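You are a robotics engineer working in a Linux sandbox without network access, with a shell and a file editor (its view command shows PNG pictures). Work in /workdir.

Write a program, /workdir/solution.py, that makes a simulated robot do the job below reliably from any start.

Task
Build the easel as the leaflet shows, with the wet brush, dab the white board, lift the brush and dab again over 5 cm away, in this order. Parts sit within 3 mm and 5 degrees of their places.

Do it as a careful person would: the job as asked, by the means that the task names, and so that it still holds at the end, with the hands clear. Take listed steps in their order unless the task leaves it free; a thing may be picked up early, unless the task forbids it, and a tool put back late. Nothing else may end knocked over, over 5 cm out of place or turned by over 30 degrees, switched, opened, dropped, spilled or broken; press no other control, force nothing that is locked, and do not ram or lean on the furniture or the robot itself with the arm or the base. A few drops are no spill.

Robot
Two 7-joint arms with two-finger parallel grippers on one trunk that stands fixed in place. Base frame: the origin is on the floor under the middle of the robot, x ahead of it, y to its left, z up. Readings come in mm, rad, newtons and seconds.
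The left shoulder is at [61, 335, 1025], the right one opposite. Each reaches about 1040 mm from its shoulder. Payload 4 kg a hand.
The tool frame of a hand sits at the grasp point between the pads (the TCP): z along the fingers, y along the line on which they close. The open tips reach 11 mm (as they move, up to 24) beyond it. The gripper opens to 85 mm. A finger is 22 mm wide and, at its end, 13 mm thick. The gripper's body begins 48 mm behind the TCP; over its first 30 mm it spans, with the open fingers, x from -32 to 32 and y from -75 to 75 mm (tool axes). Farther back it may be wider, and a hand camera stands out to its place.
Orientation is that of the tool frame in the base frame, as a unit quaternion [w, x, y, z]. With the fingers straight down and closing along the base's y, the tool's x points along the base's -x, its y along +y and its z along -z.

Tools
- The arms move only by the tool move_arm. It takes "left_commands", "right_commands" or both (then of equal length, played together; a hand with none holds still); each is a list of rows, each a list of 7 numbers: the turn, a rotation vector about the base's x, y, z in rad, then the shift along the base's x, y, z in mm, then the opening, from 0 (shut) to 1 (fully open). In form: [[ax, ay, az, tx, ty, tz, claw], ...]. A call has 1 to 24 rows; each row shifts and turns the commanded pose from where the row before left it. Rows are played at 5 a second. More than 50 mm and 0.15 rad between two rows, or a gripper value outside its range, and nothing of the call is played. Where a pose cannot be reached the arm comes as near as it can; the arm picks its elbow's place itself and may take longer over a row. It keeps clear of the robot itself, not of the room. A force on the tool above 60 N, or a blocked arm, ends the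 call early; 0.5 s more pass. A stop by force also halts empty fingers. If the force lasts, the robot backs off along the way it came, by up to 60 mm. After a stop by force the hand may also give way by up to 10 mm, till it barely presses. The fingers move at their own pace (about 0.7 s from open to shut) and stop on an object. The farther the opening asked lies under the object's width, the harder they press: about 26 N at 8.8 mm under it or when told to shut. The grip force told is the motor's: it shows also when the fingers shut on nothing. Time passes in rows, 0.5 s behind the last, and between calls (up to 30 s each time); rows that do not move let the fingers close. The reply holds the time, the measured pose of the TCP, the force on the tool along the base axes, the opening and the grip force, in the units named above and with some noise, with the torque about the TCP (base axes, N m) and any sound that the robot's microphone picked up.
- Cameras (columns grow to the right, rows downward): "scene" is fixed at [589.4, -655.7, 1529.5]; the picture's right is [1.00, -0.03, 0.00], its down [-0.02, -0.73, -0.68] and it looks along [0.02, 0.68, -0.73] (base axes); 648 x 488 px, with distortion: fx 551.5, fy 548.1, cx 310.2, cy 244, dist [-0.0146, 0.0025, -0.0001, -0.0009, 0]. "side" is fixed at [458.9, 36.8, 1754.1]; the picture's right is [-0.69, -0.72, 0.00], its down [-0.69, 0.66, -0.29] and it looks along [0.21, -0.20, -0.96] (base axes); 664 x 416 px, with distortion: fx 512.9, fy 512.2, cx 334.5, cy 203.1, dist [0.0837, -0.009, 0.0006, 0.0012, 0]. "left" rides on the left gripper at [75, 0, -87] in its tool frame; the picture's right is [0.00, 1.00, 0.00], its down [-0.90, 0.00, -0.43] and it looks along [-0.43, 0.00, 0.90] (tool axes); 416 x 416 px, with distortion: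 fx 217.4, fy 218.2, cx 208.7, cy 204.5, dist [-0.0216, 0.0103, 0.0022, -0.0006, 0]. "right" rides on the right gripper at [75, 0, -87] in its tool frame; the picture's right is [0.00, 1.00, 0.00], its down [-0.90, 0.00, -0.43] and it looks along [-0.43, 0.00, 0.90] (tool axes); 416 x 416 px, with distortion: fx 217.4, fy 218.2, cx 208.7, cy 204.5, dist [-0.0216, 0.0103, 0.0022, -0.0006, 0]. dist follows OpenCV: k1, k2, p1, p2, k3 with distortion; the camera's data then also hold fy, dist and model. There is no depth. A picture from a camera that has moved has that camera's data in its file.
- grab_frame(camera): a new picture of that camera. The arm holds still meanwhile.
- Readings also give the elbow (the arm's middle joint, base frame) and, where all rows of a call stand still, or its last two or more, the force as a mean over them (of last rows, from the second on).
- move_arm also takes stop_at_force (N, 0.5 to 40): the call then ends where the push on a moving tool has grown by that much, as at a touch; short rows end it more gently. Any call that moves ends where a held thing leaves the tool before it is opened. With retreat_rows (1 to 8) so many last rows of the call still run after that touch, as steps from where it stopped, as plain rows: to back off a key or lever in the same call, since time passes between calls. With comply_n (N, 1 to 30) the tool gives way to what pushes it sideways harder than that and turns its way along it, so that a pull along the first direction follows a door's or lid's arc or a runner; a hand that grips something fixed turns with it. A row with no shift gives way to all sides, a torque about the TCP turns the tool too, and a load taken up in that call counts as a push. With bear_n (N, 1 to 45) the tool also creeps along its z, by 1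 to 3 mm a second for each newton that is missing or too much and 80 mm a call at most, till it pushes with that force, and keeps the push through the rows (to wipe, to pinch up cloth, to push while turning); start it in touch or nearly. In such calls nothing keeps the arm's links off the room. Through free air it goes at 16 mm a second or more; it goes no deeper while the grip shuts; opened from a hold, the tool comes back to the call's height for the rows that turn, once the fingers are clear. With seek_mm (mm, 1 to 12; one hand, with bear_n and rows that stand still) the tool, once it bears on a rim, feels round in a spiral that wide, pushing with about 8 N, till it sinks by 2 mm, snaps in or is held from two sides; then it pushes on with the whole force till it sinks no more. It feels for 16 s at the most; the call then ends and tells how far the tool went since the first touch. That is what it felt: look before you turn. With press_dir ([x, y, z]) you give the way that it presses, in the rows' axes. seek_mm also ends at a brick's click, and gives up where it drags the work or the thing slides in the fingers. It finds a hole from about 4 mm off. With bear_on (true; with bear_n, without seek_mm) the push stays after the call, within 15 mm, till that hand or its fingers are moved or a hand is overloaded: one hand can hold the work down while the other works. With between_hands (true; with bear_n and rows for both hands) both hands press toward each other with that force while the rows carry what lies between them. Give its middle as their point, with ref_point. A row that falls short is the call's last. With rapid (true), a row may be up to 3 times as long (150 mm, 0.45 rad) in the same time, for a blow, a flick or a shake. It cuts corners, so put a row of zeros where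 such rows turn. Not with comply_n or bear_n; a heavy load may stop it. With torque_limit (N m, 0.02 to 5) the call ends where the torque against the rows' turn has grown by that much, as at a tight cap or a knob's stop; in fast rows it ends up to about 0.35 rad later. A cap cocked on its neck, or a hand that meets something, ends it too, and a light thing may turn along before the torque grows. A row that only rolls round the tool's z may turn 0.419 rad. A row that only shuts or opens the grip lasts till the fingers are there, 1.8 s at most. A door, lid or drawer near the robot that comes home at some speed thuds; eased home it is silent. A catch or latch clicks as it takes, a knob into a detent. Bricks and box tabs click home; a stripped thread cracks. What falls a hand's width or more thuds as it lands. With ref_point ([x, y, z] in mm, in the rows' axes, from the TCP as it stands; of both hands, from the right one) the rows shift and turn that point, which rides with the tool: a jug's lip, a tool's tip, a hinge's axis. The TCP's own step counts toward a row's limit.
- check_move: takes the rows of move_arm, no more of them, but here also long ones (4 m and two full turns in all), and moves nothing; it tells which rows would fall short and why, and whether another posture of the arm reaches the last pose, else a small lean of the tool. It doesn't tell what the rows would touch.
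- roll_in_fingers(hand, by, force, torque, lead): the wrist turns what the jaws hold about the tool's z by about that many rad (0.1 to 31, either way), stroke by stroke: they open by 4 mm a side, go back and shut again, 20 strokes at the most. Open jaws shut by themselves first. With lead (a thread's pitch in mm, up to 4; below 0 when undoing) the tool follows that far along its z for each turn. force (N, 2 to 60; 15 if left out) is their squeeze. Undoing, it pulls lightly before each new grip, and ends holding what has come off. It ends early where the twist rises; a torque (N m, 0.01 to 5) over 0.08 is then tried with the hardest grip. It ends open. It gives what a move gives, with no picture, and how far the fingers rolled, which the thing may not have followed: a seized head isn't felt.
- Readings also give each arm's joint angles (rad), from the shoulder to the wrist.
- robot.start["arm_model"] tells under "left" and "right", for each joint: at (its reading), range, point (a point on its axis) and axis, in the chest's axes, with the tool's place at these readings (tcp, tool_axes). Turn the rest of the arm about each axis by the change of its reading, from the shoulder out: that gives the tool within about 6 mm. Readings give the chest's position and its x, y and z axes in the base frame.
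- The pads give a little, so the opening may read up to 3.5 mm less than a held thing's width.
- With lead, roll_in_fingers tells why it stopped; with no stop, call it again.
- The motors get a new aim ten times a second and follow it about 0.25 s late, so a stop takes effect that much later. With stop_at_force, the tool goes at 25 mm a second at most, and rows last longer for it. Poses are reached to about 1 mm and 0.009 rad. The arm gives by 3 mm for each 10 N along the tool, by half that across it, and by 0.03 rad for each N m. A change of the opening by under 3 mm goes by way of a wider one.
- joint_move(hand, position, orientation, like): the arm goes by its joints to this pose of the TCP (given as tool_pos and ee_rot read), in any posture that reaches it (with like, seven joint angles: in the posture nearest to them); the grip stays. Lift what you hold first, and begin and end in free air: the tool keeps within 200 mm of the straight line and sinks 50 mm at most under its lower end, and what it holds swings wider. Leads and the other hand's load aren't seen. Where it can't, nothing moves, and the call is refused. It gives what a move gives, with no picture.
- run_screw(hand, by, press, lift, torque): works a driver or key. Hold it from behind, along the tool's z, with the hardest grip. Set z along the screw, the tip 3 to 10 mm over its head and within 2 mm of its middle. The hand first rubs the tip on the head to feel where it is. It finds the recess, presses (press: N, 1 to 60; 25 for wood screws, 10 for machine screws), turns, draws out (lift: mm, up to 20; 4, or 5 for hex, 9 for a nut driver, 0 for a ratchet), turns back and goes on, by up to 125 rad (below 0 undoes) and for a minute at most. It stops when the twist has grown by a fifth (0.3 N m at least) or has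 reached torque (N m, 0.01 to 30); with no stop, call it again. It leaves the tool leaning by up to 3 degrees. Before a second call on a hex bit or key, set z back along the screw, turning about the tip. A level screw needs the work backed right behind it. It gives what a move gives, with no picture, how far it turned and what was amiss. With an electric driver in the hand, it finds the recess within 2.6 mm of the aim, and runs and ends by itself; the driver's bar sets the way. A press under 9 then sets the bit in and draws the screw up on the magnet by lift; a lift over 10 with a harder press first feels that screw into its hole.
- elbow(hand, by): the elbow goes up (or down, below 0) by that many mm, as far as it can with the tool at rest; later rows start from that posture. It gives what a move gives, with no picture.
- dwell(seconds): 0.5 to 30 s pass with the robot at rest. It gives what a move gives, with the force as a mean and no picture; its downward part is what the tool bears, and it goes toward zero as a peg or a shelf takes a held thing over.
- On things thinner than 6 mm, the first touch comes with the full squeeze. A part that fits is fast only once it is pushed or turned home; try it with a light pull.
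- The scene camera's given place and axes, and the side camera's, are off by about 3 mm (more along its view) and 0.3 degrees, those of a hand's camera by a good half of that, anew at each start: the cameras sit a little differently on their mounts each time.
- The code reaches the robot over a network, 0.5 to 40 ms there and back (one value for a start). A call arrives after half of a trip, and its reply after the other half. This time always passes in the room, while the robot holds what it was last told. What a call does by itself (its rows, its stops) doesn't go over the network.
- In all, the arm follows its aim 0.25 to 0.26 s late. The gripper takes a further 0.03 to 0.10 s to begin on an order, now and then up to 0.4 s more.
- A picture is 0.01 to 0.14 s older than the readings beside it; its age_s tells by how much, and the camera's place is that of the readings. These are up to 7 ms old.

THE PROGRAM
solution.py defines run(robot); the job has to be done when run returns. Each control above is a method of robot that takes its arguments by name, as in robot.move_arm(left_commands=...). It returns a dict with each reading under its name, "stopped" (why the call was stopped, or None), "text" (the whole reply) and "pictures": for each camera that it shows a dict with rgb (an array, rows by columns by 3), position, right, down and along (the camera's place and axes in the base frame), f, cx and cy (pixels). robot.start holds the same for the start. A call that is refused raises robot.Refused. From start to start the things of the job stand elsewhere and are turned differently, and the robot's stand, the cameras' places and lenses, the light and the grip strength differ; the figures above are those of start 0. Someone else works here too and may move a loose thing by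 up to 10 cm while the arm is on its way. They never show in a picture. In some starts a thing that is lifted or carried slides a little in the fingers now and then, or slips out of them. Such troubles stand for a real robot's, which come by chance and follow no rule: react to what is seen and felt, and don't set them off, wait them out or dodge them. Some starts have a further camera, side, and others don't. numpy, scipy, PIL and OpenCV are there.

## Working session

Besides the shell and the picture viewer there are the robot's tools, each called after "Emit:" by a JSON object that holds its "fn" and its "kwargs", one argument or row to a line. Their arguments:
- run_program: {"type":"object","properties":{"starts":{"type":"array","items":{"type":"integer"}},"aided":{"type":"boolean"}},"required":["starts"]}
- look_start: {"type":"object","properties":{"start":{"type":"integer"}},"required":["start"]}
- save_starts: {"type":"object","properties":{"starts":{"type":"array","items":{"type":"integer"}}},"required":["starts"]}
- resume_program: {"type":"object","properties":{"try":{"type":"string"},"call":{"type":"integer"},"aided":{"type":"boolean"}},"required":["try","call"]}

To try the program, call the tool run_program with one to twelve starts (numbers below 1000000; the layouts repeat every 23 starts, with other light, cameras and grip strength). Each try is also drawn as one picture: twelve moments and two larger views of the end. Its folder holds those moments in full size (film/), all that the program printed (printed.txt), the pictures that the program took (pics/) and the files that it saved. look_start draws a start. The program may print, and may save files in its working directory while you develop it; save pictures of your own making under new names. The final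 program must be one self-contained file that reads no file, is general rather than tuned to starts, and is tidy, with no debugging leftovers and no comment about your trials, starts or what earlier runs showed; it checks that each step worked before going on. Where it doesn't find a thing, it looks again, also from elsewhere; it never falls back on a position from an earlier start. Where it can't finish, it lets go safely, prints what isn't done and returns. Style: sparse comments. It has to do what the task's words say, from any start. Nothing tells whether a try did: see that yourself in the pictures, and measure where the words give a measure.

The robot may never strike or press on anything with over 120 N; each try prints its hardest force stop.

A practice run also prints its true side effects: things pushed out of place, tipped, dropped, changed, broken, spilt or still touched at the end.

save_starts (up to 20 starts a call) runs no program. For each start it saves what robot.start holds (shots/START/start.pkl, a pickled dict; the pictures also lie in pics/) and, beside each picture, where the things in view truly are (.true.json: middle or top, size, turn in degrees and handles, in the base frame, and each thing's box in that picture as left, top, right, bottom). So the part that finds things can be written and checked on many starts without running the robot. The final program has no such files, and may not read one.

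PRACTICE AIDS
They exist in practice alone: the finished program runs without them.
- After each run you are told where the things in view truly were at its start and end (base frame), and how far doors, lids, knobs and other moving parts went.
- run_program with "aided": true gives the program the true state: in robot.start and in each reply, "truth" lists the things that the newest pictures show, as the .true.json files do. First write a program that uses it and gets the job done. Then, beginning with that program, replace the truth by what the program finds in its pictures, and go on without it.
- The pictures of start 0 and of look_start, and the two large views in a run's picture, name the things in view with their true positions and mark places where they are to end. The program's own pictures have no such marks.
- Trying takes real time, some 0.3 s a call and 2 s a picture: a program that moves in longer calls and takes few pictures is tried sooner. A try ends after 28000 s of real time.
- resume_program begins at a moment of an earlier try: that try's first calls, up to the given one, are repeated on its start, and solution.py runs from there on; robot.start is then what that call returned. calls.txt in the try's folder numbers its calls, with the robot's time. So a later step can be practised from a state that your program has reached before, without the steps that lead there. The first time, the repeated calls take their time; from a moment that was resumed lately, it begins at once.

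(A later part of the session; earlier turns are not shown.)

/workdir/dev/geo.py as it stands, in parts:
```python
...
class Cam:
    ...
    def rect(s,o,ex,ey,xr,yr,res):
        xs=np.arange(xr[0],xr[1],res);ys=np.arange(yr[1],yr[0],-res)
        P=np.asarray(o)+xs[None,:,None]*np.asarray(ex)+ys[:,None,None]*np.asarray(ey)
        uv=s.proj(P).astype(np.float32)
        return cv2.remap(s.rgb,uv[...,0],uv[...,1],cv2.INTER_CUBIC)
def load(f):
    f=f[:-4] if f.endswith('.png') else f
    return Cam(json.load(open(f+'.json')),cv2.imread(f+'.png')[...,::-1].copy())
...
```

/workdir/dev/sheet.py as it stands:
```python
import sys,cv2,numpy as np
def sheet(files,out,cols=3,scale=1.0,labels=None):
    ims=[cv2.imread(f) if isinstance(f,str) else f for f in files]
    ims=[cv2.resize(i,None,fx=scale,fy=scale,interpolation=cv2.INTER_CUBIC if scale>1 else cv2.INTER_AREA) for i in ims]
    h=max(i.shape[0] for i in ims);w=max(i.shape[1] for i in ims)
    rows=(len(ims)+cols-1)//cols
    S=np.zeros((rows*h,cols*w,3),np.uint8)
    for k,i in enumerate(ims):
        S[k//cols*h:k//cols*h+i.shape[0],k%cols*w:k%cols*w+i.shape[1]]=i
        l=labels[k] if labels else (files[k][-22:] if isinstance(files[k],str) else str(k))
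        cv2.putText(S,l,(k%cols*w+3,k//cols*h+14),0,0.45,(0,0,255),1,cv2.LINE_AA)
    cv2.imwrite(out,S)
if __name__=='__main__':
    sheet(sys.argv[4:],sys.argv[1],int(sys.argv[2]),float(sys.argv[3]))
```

Emit:
{"fn": "run_program", "kwargs": {
  "starts": [0],
  "aided": true
}}

```text
start 0: the program ran to its end; ended at 33 s after 26 calls; force stops 0; side effects: none; picture: runs/004_start0/film.png
truly, at the start (base frame, mm): easel foot middle [686.0, -40.0, 752.0], turned -175.0 degrees; easel cheek middle [698.0, 171.0, 827.0], turned -60.0 degrees; easel cheek middle [719.0, 134.0, 827.0], turned -60.0 degrees; cross bar middle [739.0, 97.0, 764.0], turned 30.0 degrees; white board middle [841.0, -190.0, 848.0], turned -93.0 degrees; wet brush middle [548.0, -233.0, 768.0], turned -71.0 degrees; brush rest middle [548.0, -233.0, 755.0], turned -71.0 degrees; easel parts holder middle [718.0, 134.0, 749.0], turned -60.0 degrees; mini canvas middle [600.0, 385.0, 748.0], turned -85.0 degrees
truly, at the end (base frame, mm): easel foot middle [686.0, -40.0, 752.0], turned -175.0 degrees; easel cheek middle [698.0, 171.0, 827.0], turned -60.0 degrees; easel cheek middle [719.0, 134.0, 827.0], turned -60.0 degrees; cross bar middle [739.0, 97.0, 764.0], turned 30.0 degrees; white board middle [841.0, -190.0, 848.0], turned -93.0 degrees; wet brush middle [548.0, -233.0, 768.0], turned -71.0 degrees; mini canvas middle [600.0, 385.0, 748.0], turned -85.0 degrees; grey joint bracket middle [575.0, -450.0, 756.0], turned -90.0 degrees
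right err [-1.7 -1.9  2.6] [0. 0. 0.] [-1.281  0.445 -1.597  1.4    0.452  1.737  2.901]
left err [-1.2 -0.5 -1.6] [ 0.     0.002 -0.002] [ 0.237  0.737 -0.349  0.468  0.25   1.958  2.74 ]
left err [-0.4  1.1 -2.1] [0. 0. 0.] [ 0.237  0.661 -0.358  0.51   0.239  1.99   2.716]
left err [-366.3   42.   143.2] [-0.012  0.422 -0.058] [ 0.333  0.934  0.454  0.042 -0.393  2.058  2.845]
left err [-367.8   41.3  143.8] [-0.012  0.42  -0.058] [ 0.41   0.787  0.473  0.272 -0.344  1.991  2.883]
left err [-404.1  162.7  169.5] [-0.012  0.42  -0.058] [ 0.382  0.864  0.253  0.106 -0.18   2.063  2.808]
left err [-404.   161.1  167.2] [-0.012  0.422 -0.058] [ 0.422  0.763  0.258  0.222 -0.161  2.053  2.805]
left err [-441.5  290.   195.6] [-0.022  0.418 -0.058] [ 0.41   0.796  0.099  0.161 -0.037  2.07   2.765]
left err [-442.8  291.   195.2] [-0.021  0.408 -0.058] [ 0.44   0.689  0.099  0.272 -0.023  2.058  2.751]
left err [-439.8  295.6  196. ] [-0.021  0.412 -0.06 ] [-0.675  0.316 -0.752  1.365  0.216  1.414  3.074]
left err [-439.8  295.4  196.6] [-0.018  0.41  -0.057] [-0.843  0.265 -0.932  1.358  0.22   1.491  3.07 ]
left err [-444.2  293.4  195.6] [-0.018  0.414 -0.057] [-0.396  0.384 -0.909  1.328  0.36   1.461  2.649]
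taken
dict_keys(['stopped', 'text', 'taken', 'truth', 'pictures'])
left err [-428.3  287.4  188.3] [-0.022  0.412 -0.058] [ 0.522 -0.391  0.375  1.323  0.178  2.051  3.06 ]
left err [-425.1  286.   187.2] [-0.024  0.414 -0.049] [ 0.346  0.272  0.194  1.611 -0.138  1.819  3.056]
left err [-426.4  284.   167.7] [-0.026  0.412 -0.049] [ 0.113  0.239 -0.117  1.393 -0.117  2.051  2.934]
left err [-429.9  264.2  169.6] [-0.017  0.41  -0.017] [-0.688  0.387 -0.787  1.368  0.209  2.049  3.067]
left err [-326.2   68.1   81.6] [-0.015  0.41  -0.015] [-0.684  0.386 -0.784  1.368  0.211  2.049  3.065]
left err [-326.5   67.3   81. ] [ 0.357  0.199 -0.023] [-1.251  1.072 -2.229  2.149  0.822  1.306  3.061]
```

```bash
cd /workdir; ls runs/004_start0 runs/004_start0/pics | head -80; cat runs/004_start0/calls.txt | cut -c1-200 | head -12; python3 dev/sheet.py out/a.png 4 1 $(ls runs/004_start0/pics/*left.png | tail -8)
```

```text
runs/004_start0:
calls.txt
film
film.png
pics
printed.txt
solution.py

runs/004_start0/pics:
000_left.json
000_left.png
000_right.json
000_right.png
000_scene.json
000_scene.png
000_side.json
000_side.png
006_left.json
006_left.png
009_left.json
009_left.png
012_left.json
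012_left.png
016_left.json
016_left.png
019_left.json
019_left.png
023_left.json
023_left.png
027_left.json
027_left.png
030_left.json
030_left.png
1 2.4 s move_arm
2 4.2 s move_arm
3 4.9 s move_arm
4 9.3 s move_arm
5 9.4 s grab_frame
6 10.3 s move_arm
7 11.5 s move_arm
8 11.6 s grab_frame
9 12.3 s move_arm
10 13.2 s move_arm
11 13.2 s grab_frame
12 14.2 s move_arm
```

View /workdir/out/a.png

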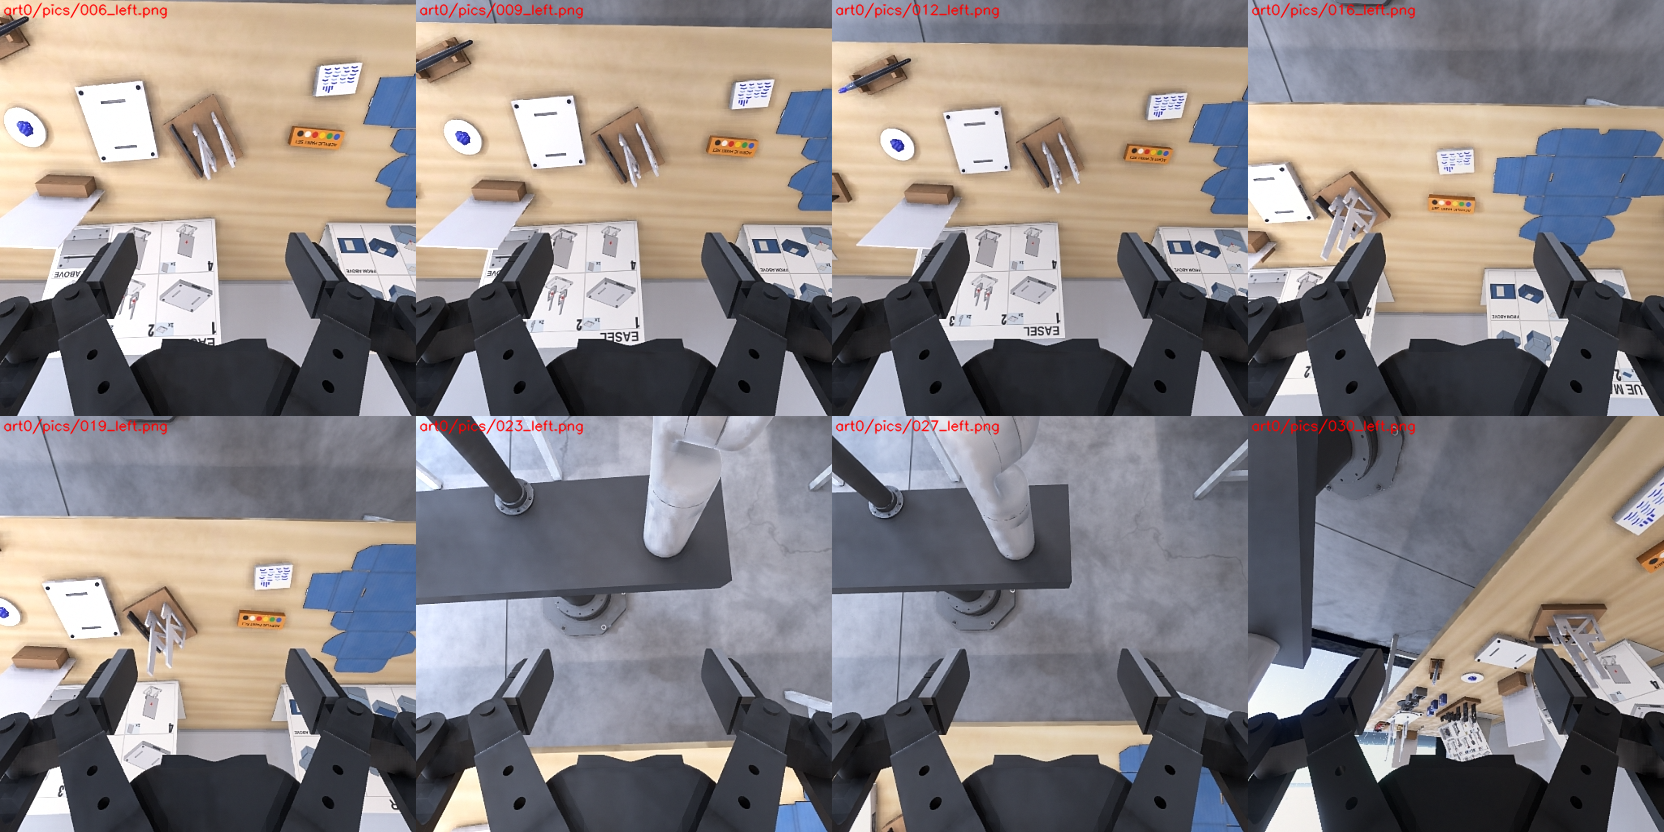

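```bash
cd /workdir; cat > dev/base.py <<'E'
import numpy as np
from scipy.spatial.transform import Rotation as Rot
Z=np.array([0,0,1.])
def unit(v): v=np.asarray(v,float); return v/np.linalg.norm(v)
def rot(axis,a): return Rot.from_rotvec(unit(axis)*a).as_matrix()
def rz(a): return rot(Z,a)
def logm(R): return Rot.from_matrix(R).as_rotvec()
CAMP=np.array([75,0,-87.]); CAMR=np.array([[0,1,0],[-0.9026,0,-0.4305],[-0.4305,0,0.9026]])
class Kin:
    def __init__(s,start,side):
        m=start['arm_model'][side]
        C=np.array(start['chest axes']).T; c=np.array(start['chest position'])
        s.q0=np.array(m['at']); s.lo,s.hi=np.array(m['range']).T
        s.pt=np.array(m['point'])@C.T+c; s.ax=np.array([unit(a) for a in m['axis']])@C.T
        s.tcp=C@m['tcp']+c; s.R0=Rot.from_matrix(C@np.array(m['tool_axes']).T).as_matrix()
        s.K=[np.cross(np.eye(3),a) for a in s.ax]; s.K2=[k@k for k in s.K]
    def fk(s,q):
        R=np.eye(3);t=np.zeros(3);pts=[];axs=[]
        for i in range(7):
            pts.append(R@s.pt[i]+t);axs.append(R@s.ax[i])
            a=q[i]-s.q0[i];E=np.eye(3)+np.sin(a)*s.K[i]+(1-np.cos(a))*s.K2[i]
            t=t+R@(s.pt[i]-E@s.pt[i]);R=R@E
        return R@s.tcp+t,R@s.R0,np.array(pts),np.array(axs)
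    def ik(s,p,R,q,iters=60):
        q=np.array(q,float)
        for _ in range(iters):
            a,A,pts,axs=s.fk(q)
            e=np.r_[(p-a)/300,logm(R@A.T)]
            if np.linalg.norm(e)<1e-3: return q
            J=np.r_[np.cross(axs,a-pts).T/300,axs.T]
            w=np.clip(np.minimum(q-s.lo,s.hi-q)/0.5,0.02,1)
            d=w*(J.T@np.linalg.solve((J*w)@J.T+1e-3*np.eye(6),e))
            q=np.clip(q+d*min(1,0.5/np.abs(d).max()),s.lo+0.03,s.hi-0.03)
        return None
    def best(s,p,R,q0,n=25):
        rng=np.random.default_rng(0);B=None
        for k in range(n):
            q=s.ik(p,R,q0 if k==0 else np.clip(np.array([0,.7,0,1.2,0,1,0])+rng.normal(size=7)*[.5,.3,.6,.4,1,.8,1.8],s.lo+.1,s.hi-.1))
            if q is None: continue
            m=np.minimum(q-s.lo,s.hi-q).min(); el=s.fk(q)[2][3]
            c=-5*min(m,.4)+0.2*np.linalg.norm(q-q0)-min(el[2],1250)/200
            if B is None or c<B[0]: B=(c,q)
        return B and B[1]
class Arm:
    def __init__(s,robot,side):
        s.robot=robot;s.side=side;s.read(robot.start);s.g=1.0;s.kin=Kin(robot.start,side)
    def read(s,r):
        s.r=r;s.p=np.array(r[s.side+'_tool_pos']);q=r[s.side+'_ee_rot']
        s.R=Rot.from_quat(q[1:]+q[:1]).as_matrix();s.q=np.array(r[s.side+'_joint angles'])
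        s.F=np.array(r[s.side+'_force']);s.w=r[s.side+'_gripper_width']
    def go(s,p,R=None,g=None,step=45,**kw):
        R=s.R if R is None else R; s.g=s.g if g is None else g
        d=np.asarray(p,float)-s.p; w=logm(R@s.R.T)
        n=int(max(1,np.ceil(np.linalg.norm(d)/step),np.ceil(np.linalg.norm(w)/0.14)))
        rows=[list(w/n)+list(d/n)+[s.g]]*n
        while rows:
            r=s.robot.move_arm(**{s.side+'_commands':rows[:24]},**kw);rows=rows[24:];s.read(r)
            if r['stopped']: print('stopped',r['stopped']);break
        print(s.side,'err',np.round(s.p-p,1),np.round(logm(s.R@R.T),3),s.q,s.F,s.w)
        return r
    def jgo(s,p,R):
        q=s.kin.best(np.asarray(p,float),R,s.q)
        if q is None: print('no ik',p);return False
        x=Rot.from_matrix(R).as_quat()
        try: r=s.robot.joint_move(hand=s.side,position=[float(v) for v in p],orientation=[x[3],x[0],x[1],x[2]],like=list(q))
        except s.robot.Refused as e: print('refused',e);return False
        s.read(r);print(s.side,'jerr',np.round(s.p-p,1),np.round(logm(s.R@R.T),3),s.q,q.round(2),r['stopped'],(s.kin.fk(s.q)[0]-s.p).round(1));return True
def lookpose(target,dist,along,right,off=0.0):
    a=unit(along);r=unit(np.asarray(right)-a*np.dot(right,a));d=np.cross(a,r)
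    c=np.asarray(target)-a*dist
    C=np.array([r,d,a]); C=C@rot(r,off)
    R=Rot.from_matrix(C.T@CAMR).as_matrix()
    return c-R@CAMP,R
E
cat > /tmp/t.py <<'E'
import sys;sys.path.insert(0,'/workdir/dev')
from base import *
import pickle,time
np.set_printoptions(precision=2,suppress=True)
st=pickle.load(open('/workdir/shots/0/start.pkl','rb'))
K=Kin(st,'left')
print(K.fk(np.zeros(7)))
print(Kin(st,'right').fk(np.zeros(7)))
o=np.array([929,162,745.]);ex=unit([29.3,-418.6,0]);ey=unit([170,12,245.])
n=np.cross(ex,ey)
for u,v in [(70,200),(210,200),(350,200),(70,80),(210,80)]:
  for off in(-.2,.2):
    p,R=lookpose(o+ex*u+ey*v,180,-n,ex,off)
    print(off,p,R[:,2],K.best(p,R,K.q0))
E
python3 /tmp/t.py
```

```text
(array([  60.15,  328.6 , 2069.48]), array([[-1., -0.,  0.],
       [ 0., -1.,  0.],
       [ 0.,  0.,  1.]]), array([[  60.03,  329.88,  896.5 ],
       [  60.05,  335.24, 1024.9 ],
       [  60.01,  341.65, 1235.29],
       [  60.11,  335.28, 1445.69],
       [  60.16,  328.89, 1654.07],
       [  60.12,  328.71, 1759.98],
       [  60.15,  328.57, 1927.48]]), array([[ 0.,  0., -1.],
       [ 0.,  1.,  0.],
       [ 0., -0.,  1.],
       [ 0.,  1., -0.],
       [ 0.,  0.,  1.],
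       [ 0.,  1., -0.],
       [ 0.,  0.,  1.]]))
(array([  59.73, -328.81, 2069.54]), array([[-1., -0., -0.],
       [ 0., -1.,  0.],
       [-0.,  0.,  1.]]), array([[  59.77, -330.12,  896.5 ],
       [  59.75, -335.47, 1024.9 ],
       [  59.7 , -341.88, 1235.26],
       [  59.7 , -335.59, 1445.67],
       [  59.66, -329.13, 1654.15],
       [  59.71, -328.94, 1760.04],
       [  59.72, -328.77, 1927.44]]), array([[ 0.,  0.,  1.],
       [ 0.,  1.,  0.],
       [ 0.,  0., -1.],
       [ 0.,  1., -0.],
       [ 0., -0., -1.],
       [ 0.,  1., -0.],
       [ 0., -0., -1.]]))
-0.2 [989.92  96.16 940.27] [1.   0.07 0.04] [ 0.36  1.38 -0.1   0.8  -0.63 -0.8   0.6 ]
0.2 [955.    93.72 910.98] [ 0.93  0.07 -0.35] [ 0.39  1.18 -0.03  0.93 -1.26 -0.47  1.07]
-0.2 [999.7  -43.5  940.27] [1.   0.07 0.04] None
0.2 [964.78 -45.94 910.98] [ 0.93  0.07 -0.35] [ 0.57  1.5  -0.05  0.18 -1.97 -0.67  1.86]
-0.2 [1009.47 -183.16  940.27] [1.   0.07 0.04] None
0.2 [ 974.55 -185.6   910.98] [ 0.93  0.07 -0.35] None
-0.2 [921.57  91.34 841.75] [1.   0.07 0.04] [ 0.42  1.45 -0.04  1.03 -0.58 -1.05  0.38]
0.2 [886.65  88.89 812.47] [ 0.93  0.07 -0.35] [ 0.47  1.23  0.04  1.22 -0.87 -0.64  0.52]
-0.2 [931.34 -48.32 841.75] [1.   0.07 0.04] [ 0.59  1.66 -0.15  0.44 -0.85 -0.9   0.83]
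0.2 [896.42 -50.77 812.47] [ 0.93  0.07 -0.35] [ 0.65  1.41  0.08  0.74 -1.48 -0.62  1.08]
```

```bash
cd /workdir; cat dev/base.py > solution.py; cat >> solution.py <<'E'
def run(robot):
    L=Arm(robot,'left');Rr=Arm(robot,'right')
    Rr.go([400,-420,1150])
    o=np.array([929,162,745.]);ex=unit([29.3,-418.6,0]);ey=unit([170,12,245.])
    n=np.cross(ex,ey)
    first=True
    for u,v,k,d in [(70,200,0.4,170),(210,200,0.4,170),(210,200,0.4,150),(70,70,0.9,210),(190,70,0.9,210)]:
        t=o+ex*u+ey*v
        p,R=lookpose(t,d,-n-Z*k+ex*0.3*(u>100),ex,0.25)
        print(p,R[:,2])
        if first:
            L.jgo(p+[-150,0,150],R);first=False
        L.go(p,R)
        robot.grab_frame(camera='left')
    L.go(L.p+[-200,0,200])
    for t,d,a in [([686,-40,763],220,[0.3,-0.2,-1]),([686,-40,763],170,[0.3,-0.2,-1]),([718,134,800],260,[0.2,0,-1])]:
        p,R=lookpose(t,d,a,[0,-1,0],0.2)
        L.go(L.p*[1,1,0]+[0,0,1000]);L.go(p*[1,1,0]+[0,0,1000],R);L.go(p,R);robot.grab_frame(camera='left')
    L.go([550,300,1050])
    for az in (30,0):
        d=rz(np.radians(az))@np.array([0,-1,-0.6])
        p,R=lookpose([698,171,830],210,d,np.cross(d,Z),0.25)
        if az: L.jgo(p+[0,0,200],R)
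        L.go(p,R);robot.grab_frame(camera='left')
    L.go(L.p+[0,50,200]);L.go([450,400,1100])
    p,R=lookpose(o+ex*350+ey*205,190,-n-Z*0.6,ex,0.25);print(p)
    Rr.jgo(p+[-150,0,150],R);Rr.go(p,R);robot.grab_frame(camera='right')
    p,R=lookpose(o+ex*350+ey*80,270,-n-Z*2,ex,0.25);print(p)
    Rr.go(p,R);robot.grab_frame(camera='right')
E

```

```text
(no output)
```

Emit:
{"fn": "run_program", "kwargs": {
  "starts": [0],
  "aided": true
}}

```text
start 0: the program ran to its end; ended at 62 s after 38 calls; force stops 0; side effects: none; picture: runs/005_start0/film.png
truly, at the start (base frame, mm): easel foot middle [686.0, -40.0, 752.0], turned -175.0 degrees; easel cheek middle [698.0, 171.0, 827.0], turned -60.0 degrees; easel cheek middle [719.0, 134.0, 827.0], turned -60.0 degrees; cross bar middle [739.0, 97.0, 764.0], turned 30.0 degrees; white board middle [841.0, -190.0, 848.0], turned -93.0 degrees; wet brush middle [548.0, -233.0, 768.0], turned -71.0 degrees; brush rest middle [548.0, -233.0, 755.0], turned -71.0 degrees; easel parts holder middle [718.0, 134.0, 749.0], turned -60.0 degrees; mini canvas middle [600.0, 385.0, 748.0], turned -85.0 degrees
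truly, at the end (base frame, mm): easel foot middle [686.0, -40.0, 752.0], turned -175.0 degrees; easel cheek middle [698.0, 171.0, 827.0], turned -60.0 degrees; easel cheek middle [719.0, 134.0, 827.0], turned -60.0 degrees; cross bar middle [739.0, 97.0, 764.0], turned 30.0 degrees; white board middle [841.0, -190.0, 848.0], turned -93.0 degrees; wet brush middle [548.0, -233.0, 768.0], turned -71.0 degrees; white board holder middle [841.0, -190.0, 765.0], turned -93.0 degrees; leaflet middle [1040.0, -42.0, 873.0], turned -86.0 degrees; mixing slab middle [695.0, -245.0, 746.0], turned -90.0 degrees; long link middle [836.0, -465.0, 790.0], turned -90.0 degrees; long link middle [794.0, -465.0, 790.0], turned -90.0 degrees; mini canvas middle [600.0, 385.0, 748.0], turned -85.0 degrees; short link middle [836.0, -530.0, 781.0], turned -90.0 degrees; short link middle [794.0, -530.0, 781.0], turned -90.0 degrees; blue servo middle [685.0, -465.0, 760.0], turned -90.0 degrees; brush rest middle [548.0, -233.0, 755.0], turned -71.0 degrees
2.239 -0.689  2.22 ] [0.5 0.5 0.9] 85.2
left err [ 1.8 -4.8  0.9] [-0.004  0.004 -0.002] [ 0.347  0.592 -0.492  1.29  -2.286 -0.803  1.969] [ 0.8 -0.8  0.1] 85.2
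left err [-2.8  1.8  2.8] [ 0.001 -0.005 -0.002] [ 0.398  0.627 -0.386  1.433 -2.182 -0.637  1.801] [-0.5 -0.5  0.4] 85.2
left err [ 0.8 -0.9 -1.7] [ 0.004 -0.002  0.004] [ 0.298  0.569 -0.565  1.501 -2.358 -0.73   1.943] [-0.2  0.8 -0.3] 85.2
left err [-0.6  0.3  1. ] [-0.004  0.006 -0.005] [ 0.452  0.717 -0.295  1.686 -2.087 -0.38   1.602] [1.4 0.  0.3] 85.2
left err [ 1.5  2.7 -2.3] [-0.001 -0.002  0.002] [ 0.272  0.567 -0.583  1.508 -2.37  -0.719  1.965] [ 0.  -0.5  0. ] 85.2
left err [-0.9  0.6  1. ] [ 0.001 -0.     0.001] [ 0.3    0.6   -0.578  1.442 -2.361 -0.759  1.969] [-0.3 -0.8 -0.6] 85.2
left err [ 1.4 -1.2  0.9] [ 0.001 -0.002  0.001] [ 0.536  0.817 -0.173  1.646 -1.981 -0.297  1.463] [0.9 0.1 0.6] 85.2
left err [ 1.  -0.2  2.3] [ 0.     0.002 -0.   ] [ 0.304  0.607 -0.576  1.426 -2.367 -0.764  1.977] [-0.9 -0.1  0.4] 85.2
left err [-1.5 -1.4 -3.3] [-0.005 -0.001 -0.005] [ 0.033  0.559 -0.621  1.475 -2.452 -0.895  2.267] [0.2 0.2 0.3] 85.2
left err [-0.4  1.   2. ] [0.003 0.005 0.007] [ 0.061  0.613 -0.574  1.552 -2.372 -0.794  2.169] [-0.3 -0.6  1.1] 85.2
left err [-1.9  1.2  1. ] [0. 0. 0.] [-0.597  0.237 -0.836  1.756 -2.782 -0.817  2.756] [ 0.2 -0.5 -0.7] 85.2
left jerr [ 0.2  0.2 -0. ] [ 0.003  0.001 -0.001] [-0.82   0.733 -0.614  1.693 -1.098  0.942  2.176] [-0.81  0.73 -0.59  1.69 -1.11  0.96  2.19] None [ 0.1 -0.3 -0.2]
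left err [ 1.1 -0.3  1.4] [-0.002 -0.003  0.003] [-0.806  1.162 -0.592  1.721 -1.173  0.763  2.637] [-0.1  0.2  0.5] 85.2
left err [ 1.  1. -1.] [ 0.004  0.001 -0.001] [-0.497  1.435 -0.415  0.674 -0.7    1.588  2.087] [0.5 0.5 0. ] 85.2
left err [-1.5 -2.3  1.6] [0.002 0.001 0.004] [-0.534  1.237 -0.471  0.454 -0.737  1.852  1.758] [-0.3  1.5 -0.4] 85.2
left err [1.2 1.1 1.7] [-0.006 -0.002  0.002] [-1.023  0.712 -0.483  1.405 -0.686  1.81   2.185] [ 0.5 -0.1  0.2] 85.2
[ 972.28101471 -185.75762367  954.52141012]
right jerr [ 0.2 -0.2  0.4] [-0.003 -0.002 -0.002] [-0.262  0.986 -1.44   1.082 -1.569 -1.157  2.304] [-0.27  1.01 -1.49  1.08 -1.53 -1.19  2.31] None [-0.1 -0.4  0.7]
right err [-0.6 -0.1  2.6] [0.002 0.003 0.001] [ 0.012  1.339 -1.351  0.435 -1.543 -0.946  2.684] [-0.2 -0.2  0.5] 85.2
[ 893.493832   -191.31457408  955.4762036 ]
right err [-1.   0.9 -1.3] [ 0.005 -0.004 -0.   ] [ 0.044  1.279 -1.398  0.358 -1.672 -1.302  2.801] [-0.3 -0.5  0.1] 85.2
```

```bash
cd /workdir; ls runs/005_start0/pics/*.png; cat > /tmp/t.py <<'E'
import sys;sys.path.insert(0,'/workdir/dev')
from geo import *
from sheet import sheet
fs=sorted(f for f in glob.glob('runs/005_start0/pics/*.png') if '000_' not in f and ('left' in f or 'right' in f))
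ims=[cv2.imread(f)[20:270,70:350] for f in fs]
sheet([ims[i] for i in (0,2,-2,3,4,-1)],'out/a.png',3,2.3)
sheet(fs[5:10],'out/b.png',3,1.5)
E
python3 /tmp/t.py
```

```text
runs/005_start0/pics/000_left.png
runs/005_start0/pics/000_right.png
runs/005_start0/pics/000_scene.png
runs/005_start0/pics/000_side.png
runs/005_start0/pics/005_left.png
runs/005_start0/pics/007_left.png
runs/005_start0/pics/009_left.png
runs/005_start0/pics/012_left.png
runs/005_start0/pics/014_left.png
runs/005_start0/pics/020_left.png
runs/005_start0/pics/025_left.png
runs/005_start0/pics/029_left.png
runs/005_start0/pics/035_left.png
runs/005_start0/pics/037_left.png
runs/005_start0/pics/044_right.png
runs/005_start0/pics/046_right.png
```

View /workdir/out/a.png

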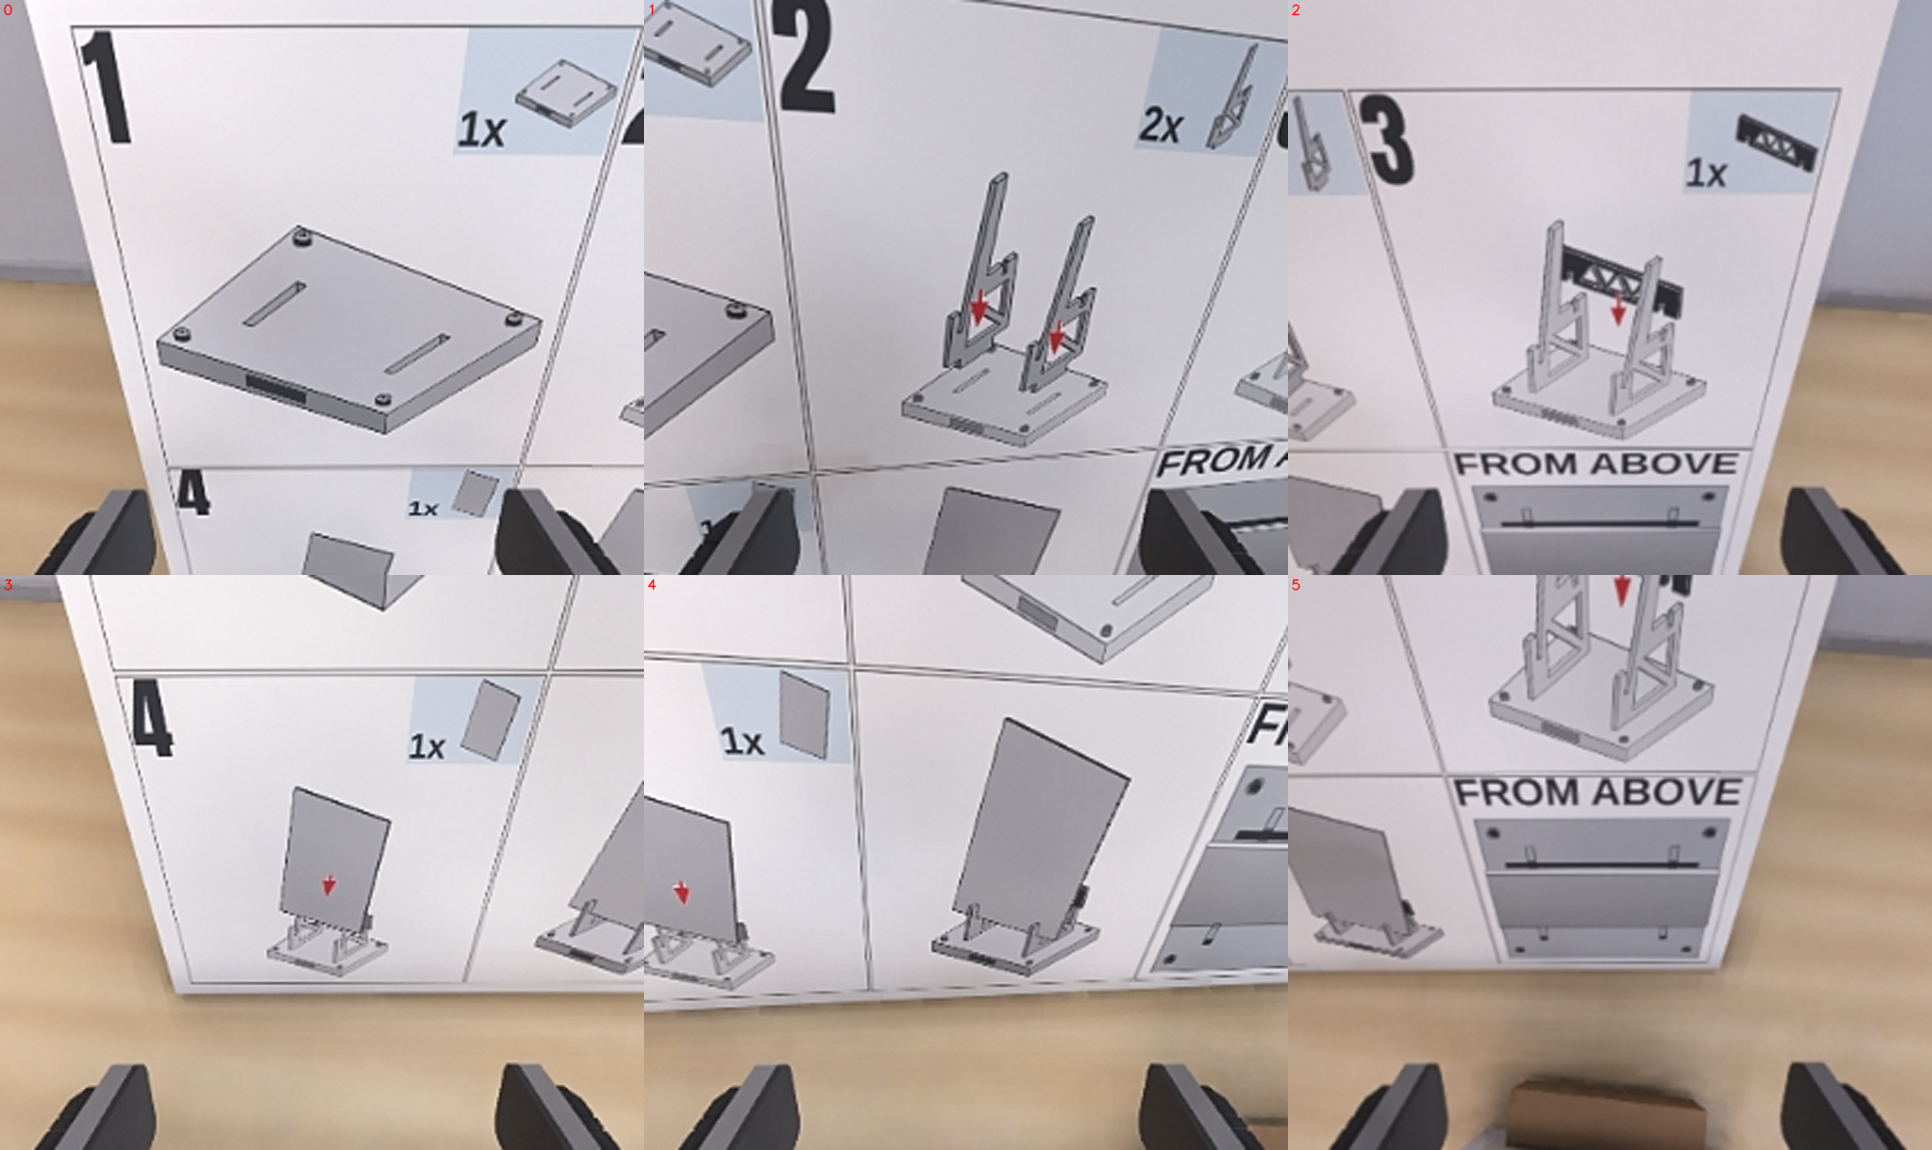

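View /workdir/out/b.png

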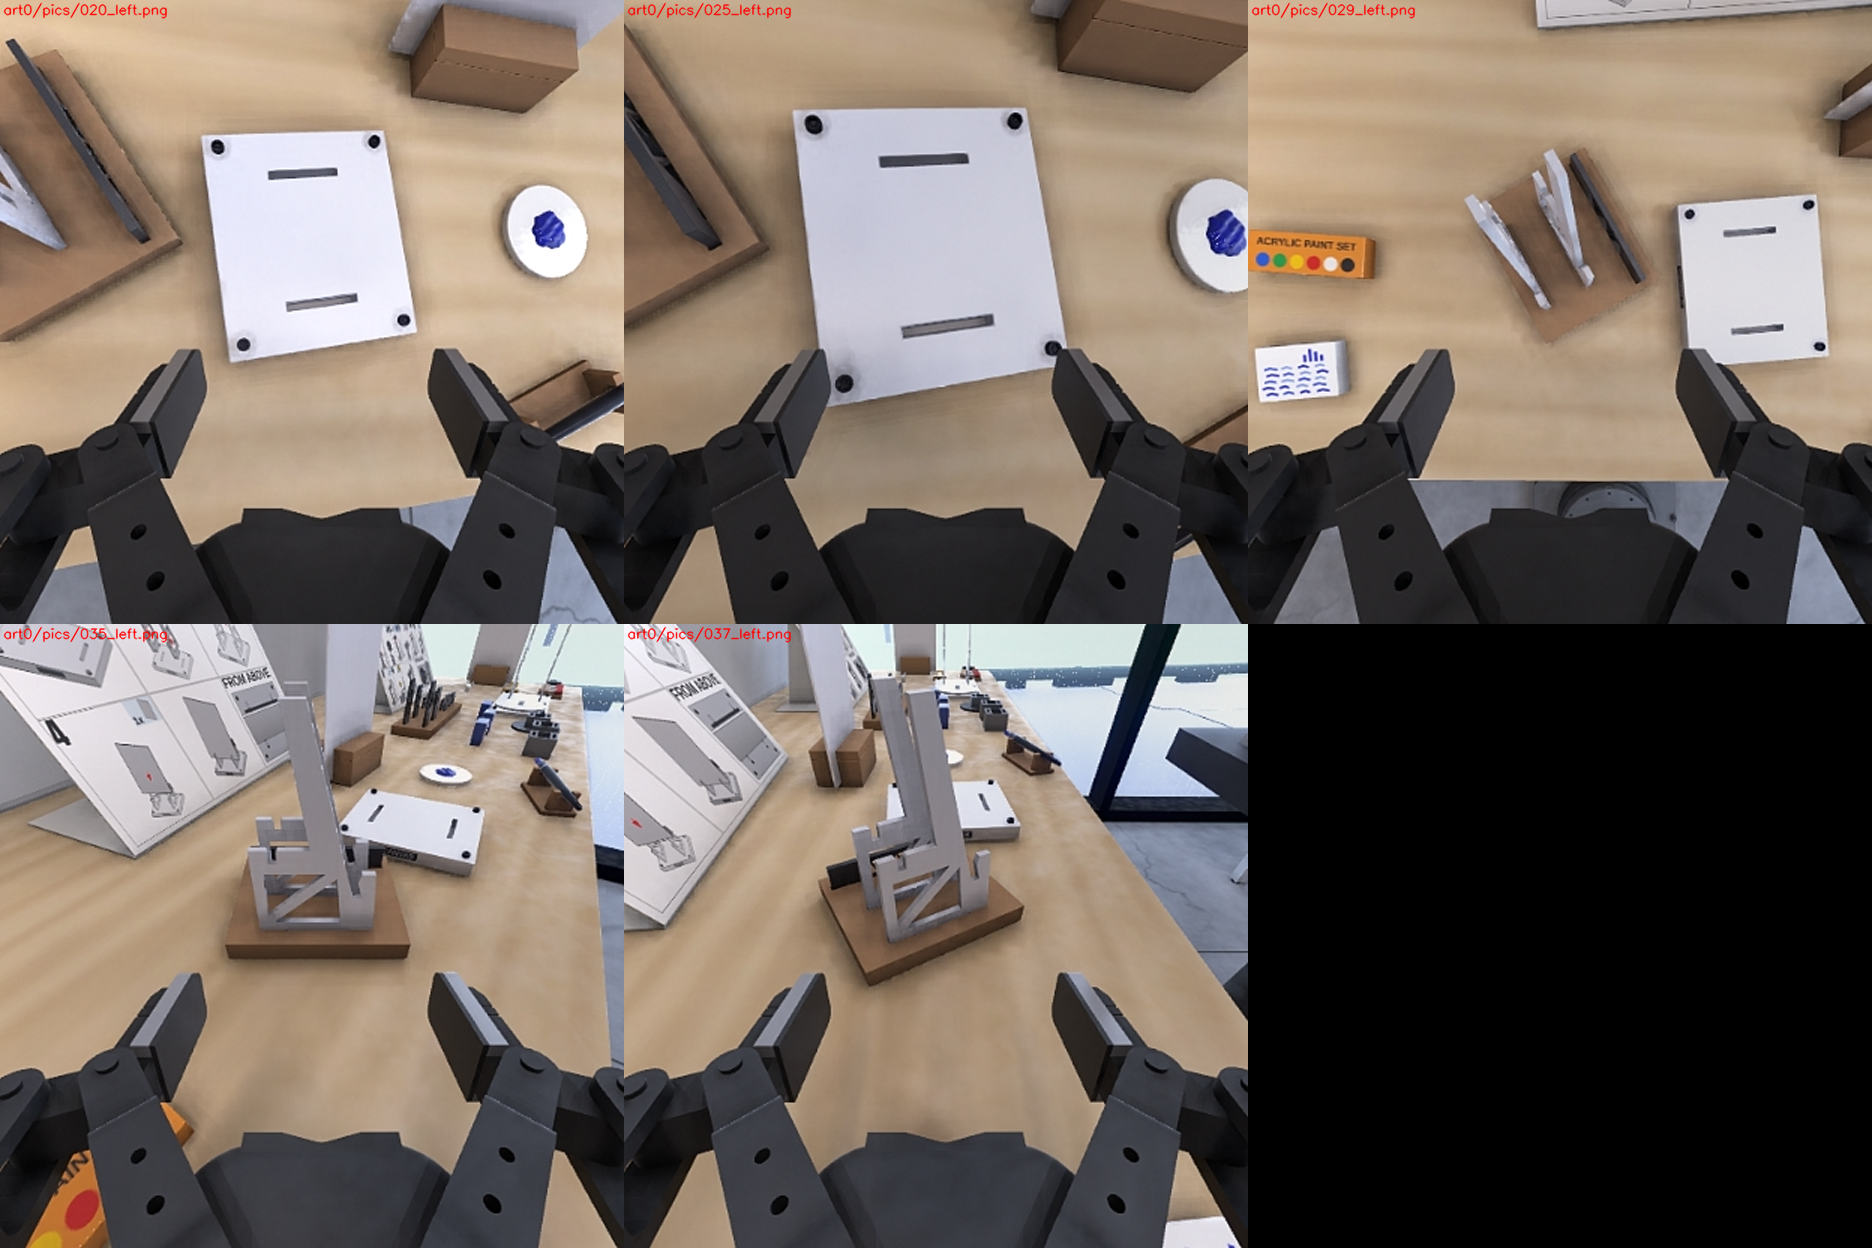

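```bash
cd /workdir; cat >> dev/geo.py <<'E'
def rz(a): return Rot.from_rotvec([0,0,a]).as_matrix()
def grid(im,xr,yr,res,step=10):
    im=im.copy();ov=im.copy()
    for x in np.arange(np.ceil(xr[0]/step)*step,xr[1],step):
        u=int(round((x-xr[0])/res));cv2.line(ov,(u,0),(u,im.shape[0]),(255,0,0),1);cv2.putText(im,str(int(x)),(u+1,im.shape[0]-4),0,0.35,(255,0,0),1,cv2.LINE_AA)
    for y in np.arange(np.ceil(yr[0]/step)*step,yr[1],step):
        v=int(round((yr[1]-y)/res));cv2.line(ov,(0,v),(im.shape[1],v),(255,0,0),1);cv2.putText(im,str(int(y)),(1,v-1),0,0.35,(255,0,0),1,cv2.LINE_AA)
    return cv2.addWeighted(im,.8,ov,.2,0)
def show(c,o,ex,ey,xr,yr,res,step=10):
    return grid(c.rect(o,ex,ey,xr,yr,res),xr,yr,res,step)[...,::-1].copy()
E
cat > /tmp/t.py <<'E'
import sys;sys.path.insert(0,'/workdir/dev')
from geo import *
from sheet import sheet
R=rz(np.radians(-60));o=np.array([698,171,746.])-2.5*R[:,0]
a=show(load('runs/005_start0/pics/035_left'),o,R[:,1],[0,0,1],(-60,60),(-5,170),0.2)
R=rz(np.radians(-175));o=np.array([686,-40,758.])
b=show(load('runs/005_start0/pics/025_left'),o,R[:,0],R[:,1],(-85,85),(-85,85),0.2)
cv2.imwrite('out/a.png',np.hstack([a[:850],b]))
E
python3 /tmp/t.py
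```

```text
(no output)
```

View /workdir/out/a.png

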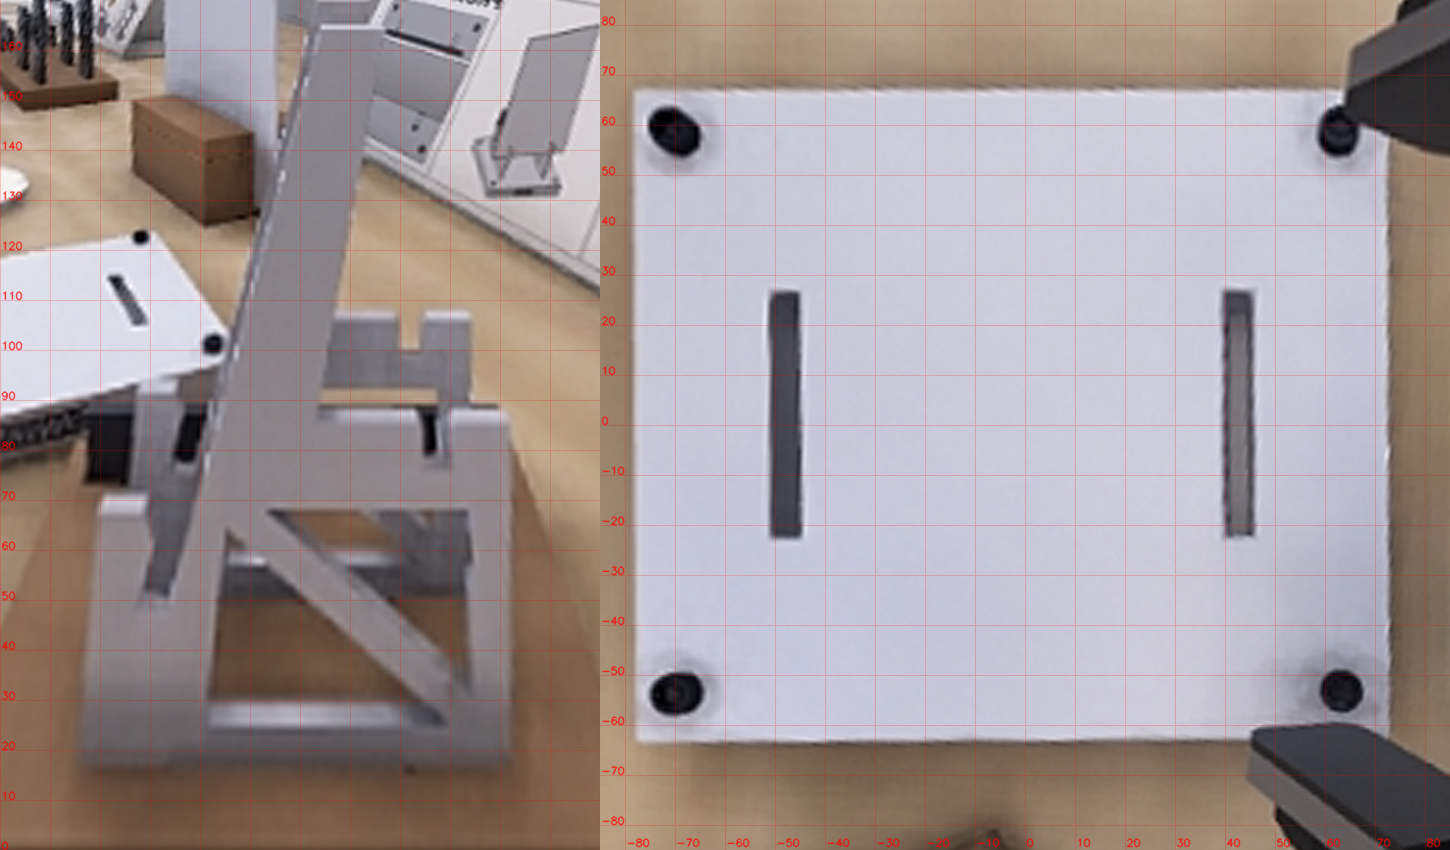

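```bash
cd /workdir; cat >> dev/base.py <<'E'
def toolR(z,y):
    z=unit(z);y=unit(np.asarray(y)-z*np.dot(y,z));return np.array([np.cross(y,z),y,z]).T
def thing(r,name): return [t for t in r['truth'] if t['name']==name]
E
python3 -c "
import sys;sys.path.insert(0,'dev')
import pickle
"
cat dev/base.py > solution.py; cat >> solution.py <<'E'
def run(robot):
    np.set_printoptions(precision=3,suppress=True)
    print(type(robot.start['truth']),str(robot.start['truth'])[:300])
    L=Arm(robot,'left');Rr=Arm(robot,'right')
    Rr.go([400,-420,1150])
    C=rz(np.radians(-60));o=np.array([698,171,746.])
    th=np.radians(20)
    R=toolR(C@[0,np.sin(th),-np.cos(th)],C@[1,0,0])
    def lift_and_show(p,R,g,mid,up):
        L.g=g
        L.jgo(p+[0,0,130]-R[:,2]*50,R);L.go(p-R[:,2]*50,R);robot.grab_frame(camera='left')
        L.go(p,R,step=15);L.go(p,R);robot.grab_frame(camera='left')
        L.go(p,R,g=0);r=robot.dwell(seconds=0.5);print(r['text']);robot.grab_frame(camera='left')
        L.go(p+[0,0,20],R,step=3);print(L.r['text']);L.go(p+[0,0,up],R,step=20);robot.grab_frame(camera='left')
        rel=R.T@(mid-p)
        T=rz(np.radians(-30))
        L.go([560,60,1020],T@R)
        c=L.p+L.R@rel
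        for d,dz in ((200,0),(150,-40),(150,40)):
            q,Q=lookpose(c+[0,0,dz],d,[0,1,-0.0001],[1,0,0],0.15)
            if d==200: Rr.jgo(q+[0,-60,0],Q)
            Rr.go(q,Q);robot.grab_frame(camera='right')
        Rr.go(Rr.p+[0,-200,30]);robot.grab_frame(camera='right')
        robot.grab_frame(camera='left')
        Rr.go(Rr.p+[-100,0,60])
    p=o+C@[0,3,140]
    lift_and_show(p,R,0.3,o+[0,0,60],120)
    L.go(p+[0,0,120],R);L.go(p+[0,0,18],R);L.go(p+[0,0,18],R);L.go(p+[0,0,-3],R,step=3,stop_at_force=8);print(L.r['text'])
    L.go(L.p,g=0.3);L.go(L.p-R[:,2]*50);L.go(L.p+[0,0,100])
    for c in ('scene','side','left'): robot.grab_frame(camera=c)
E

```

```text
(no output)
```

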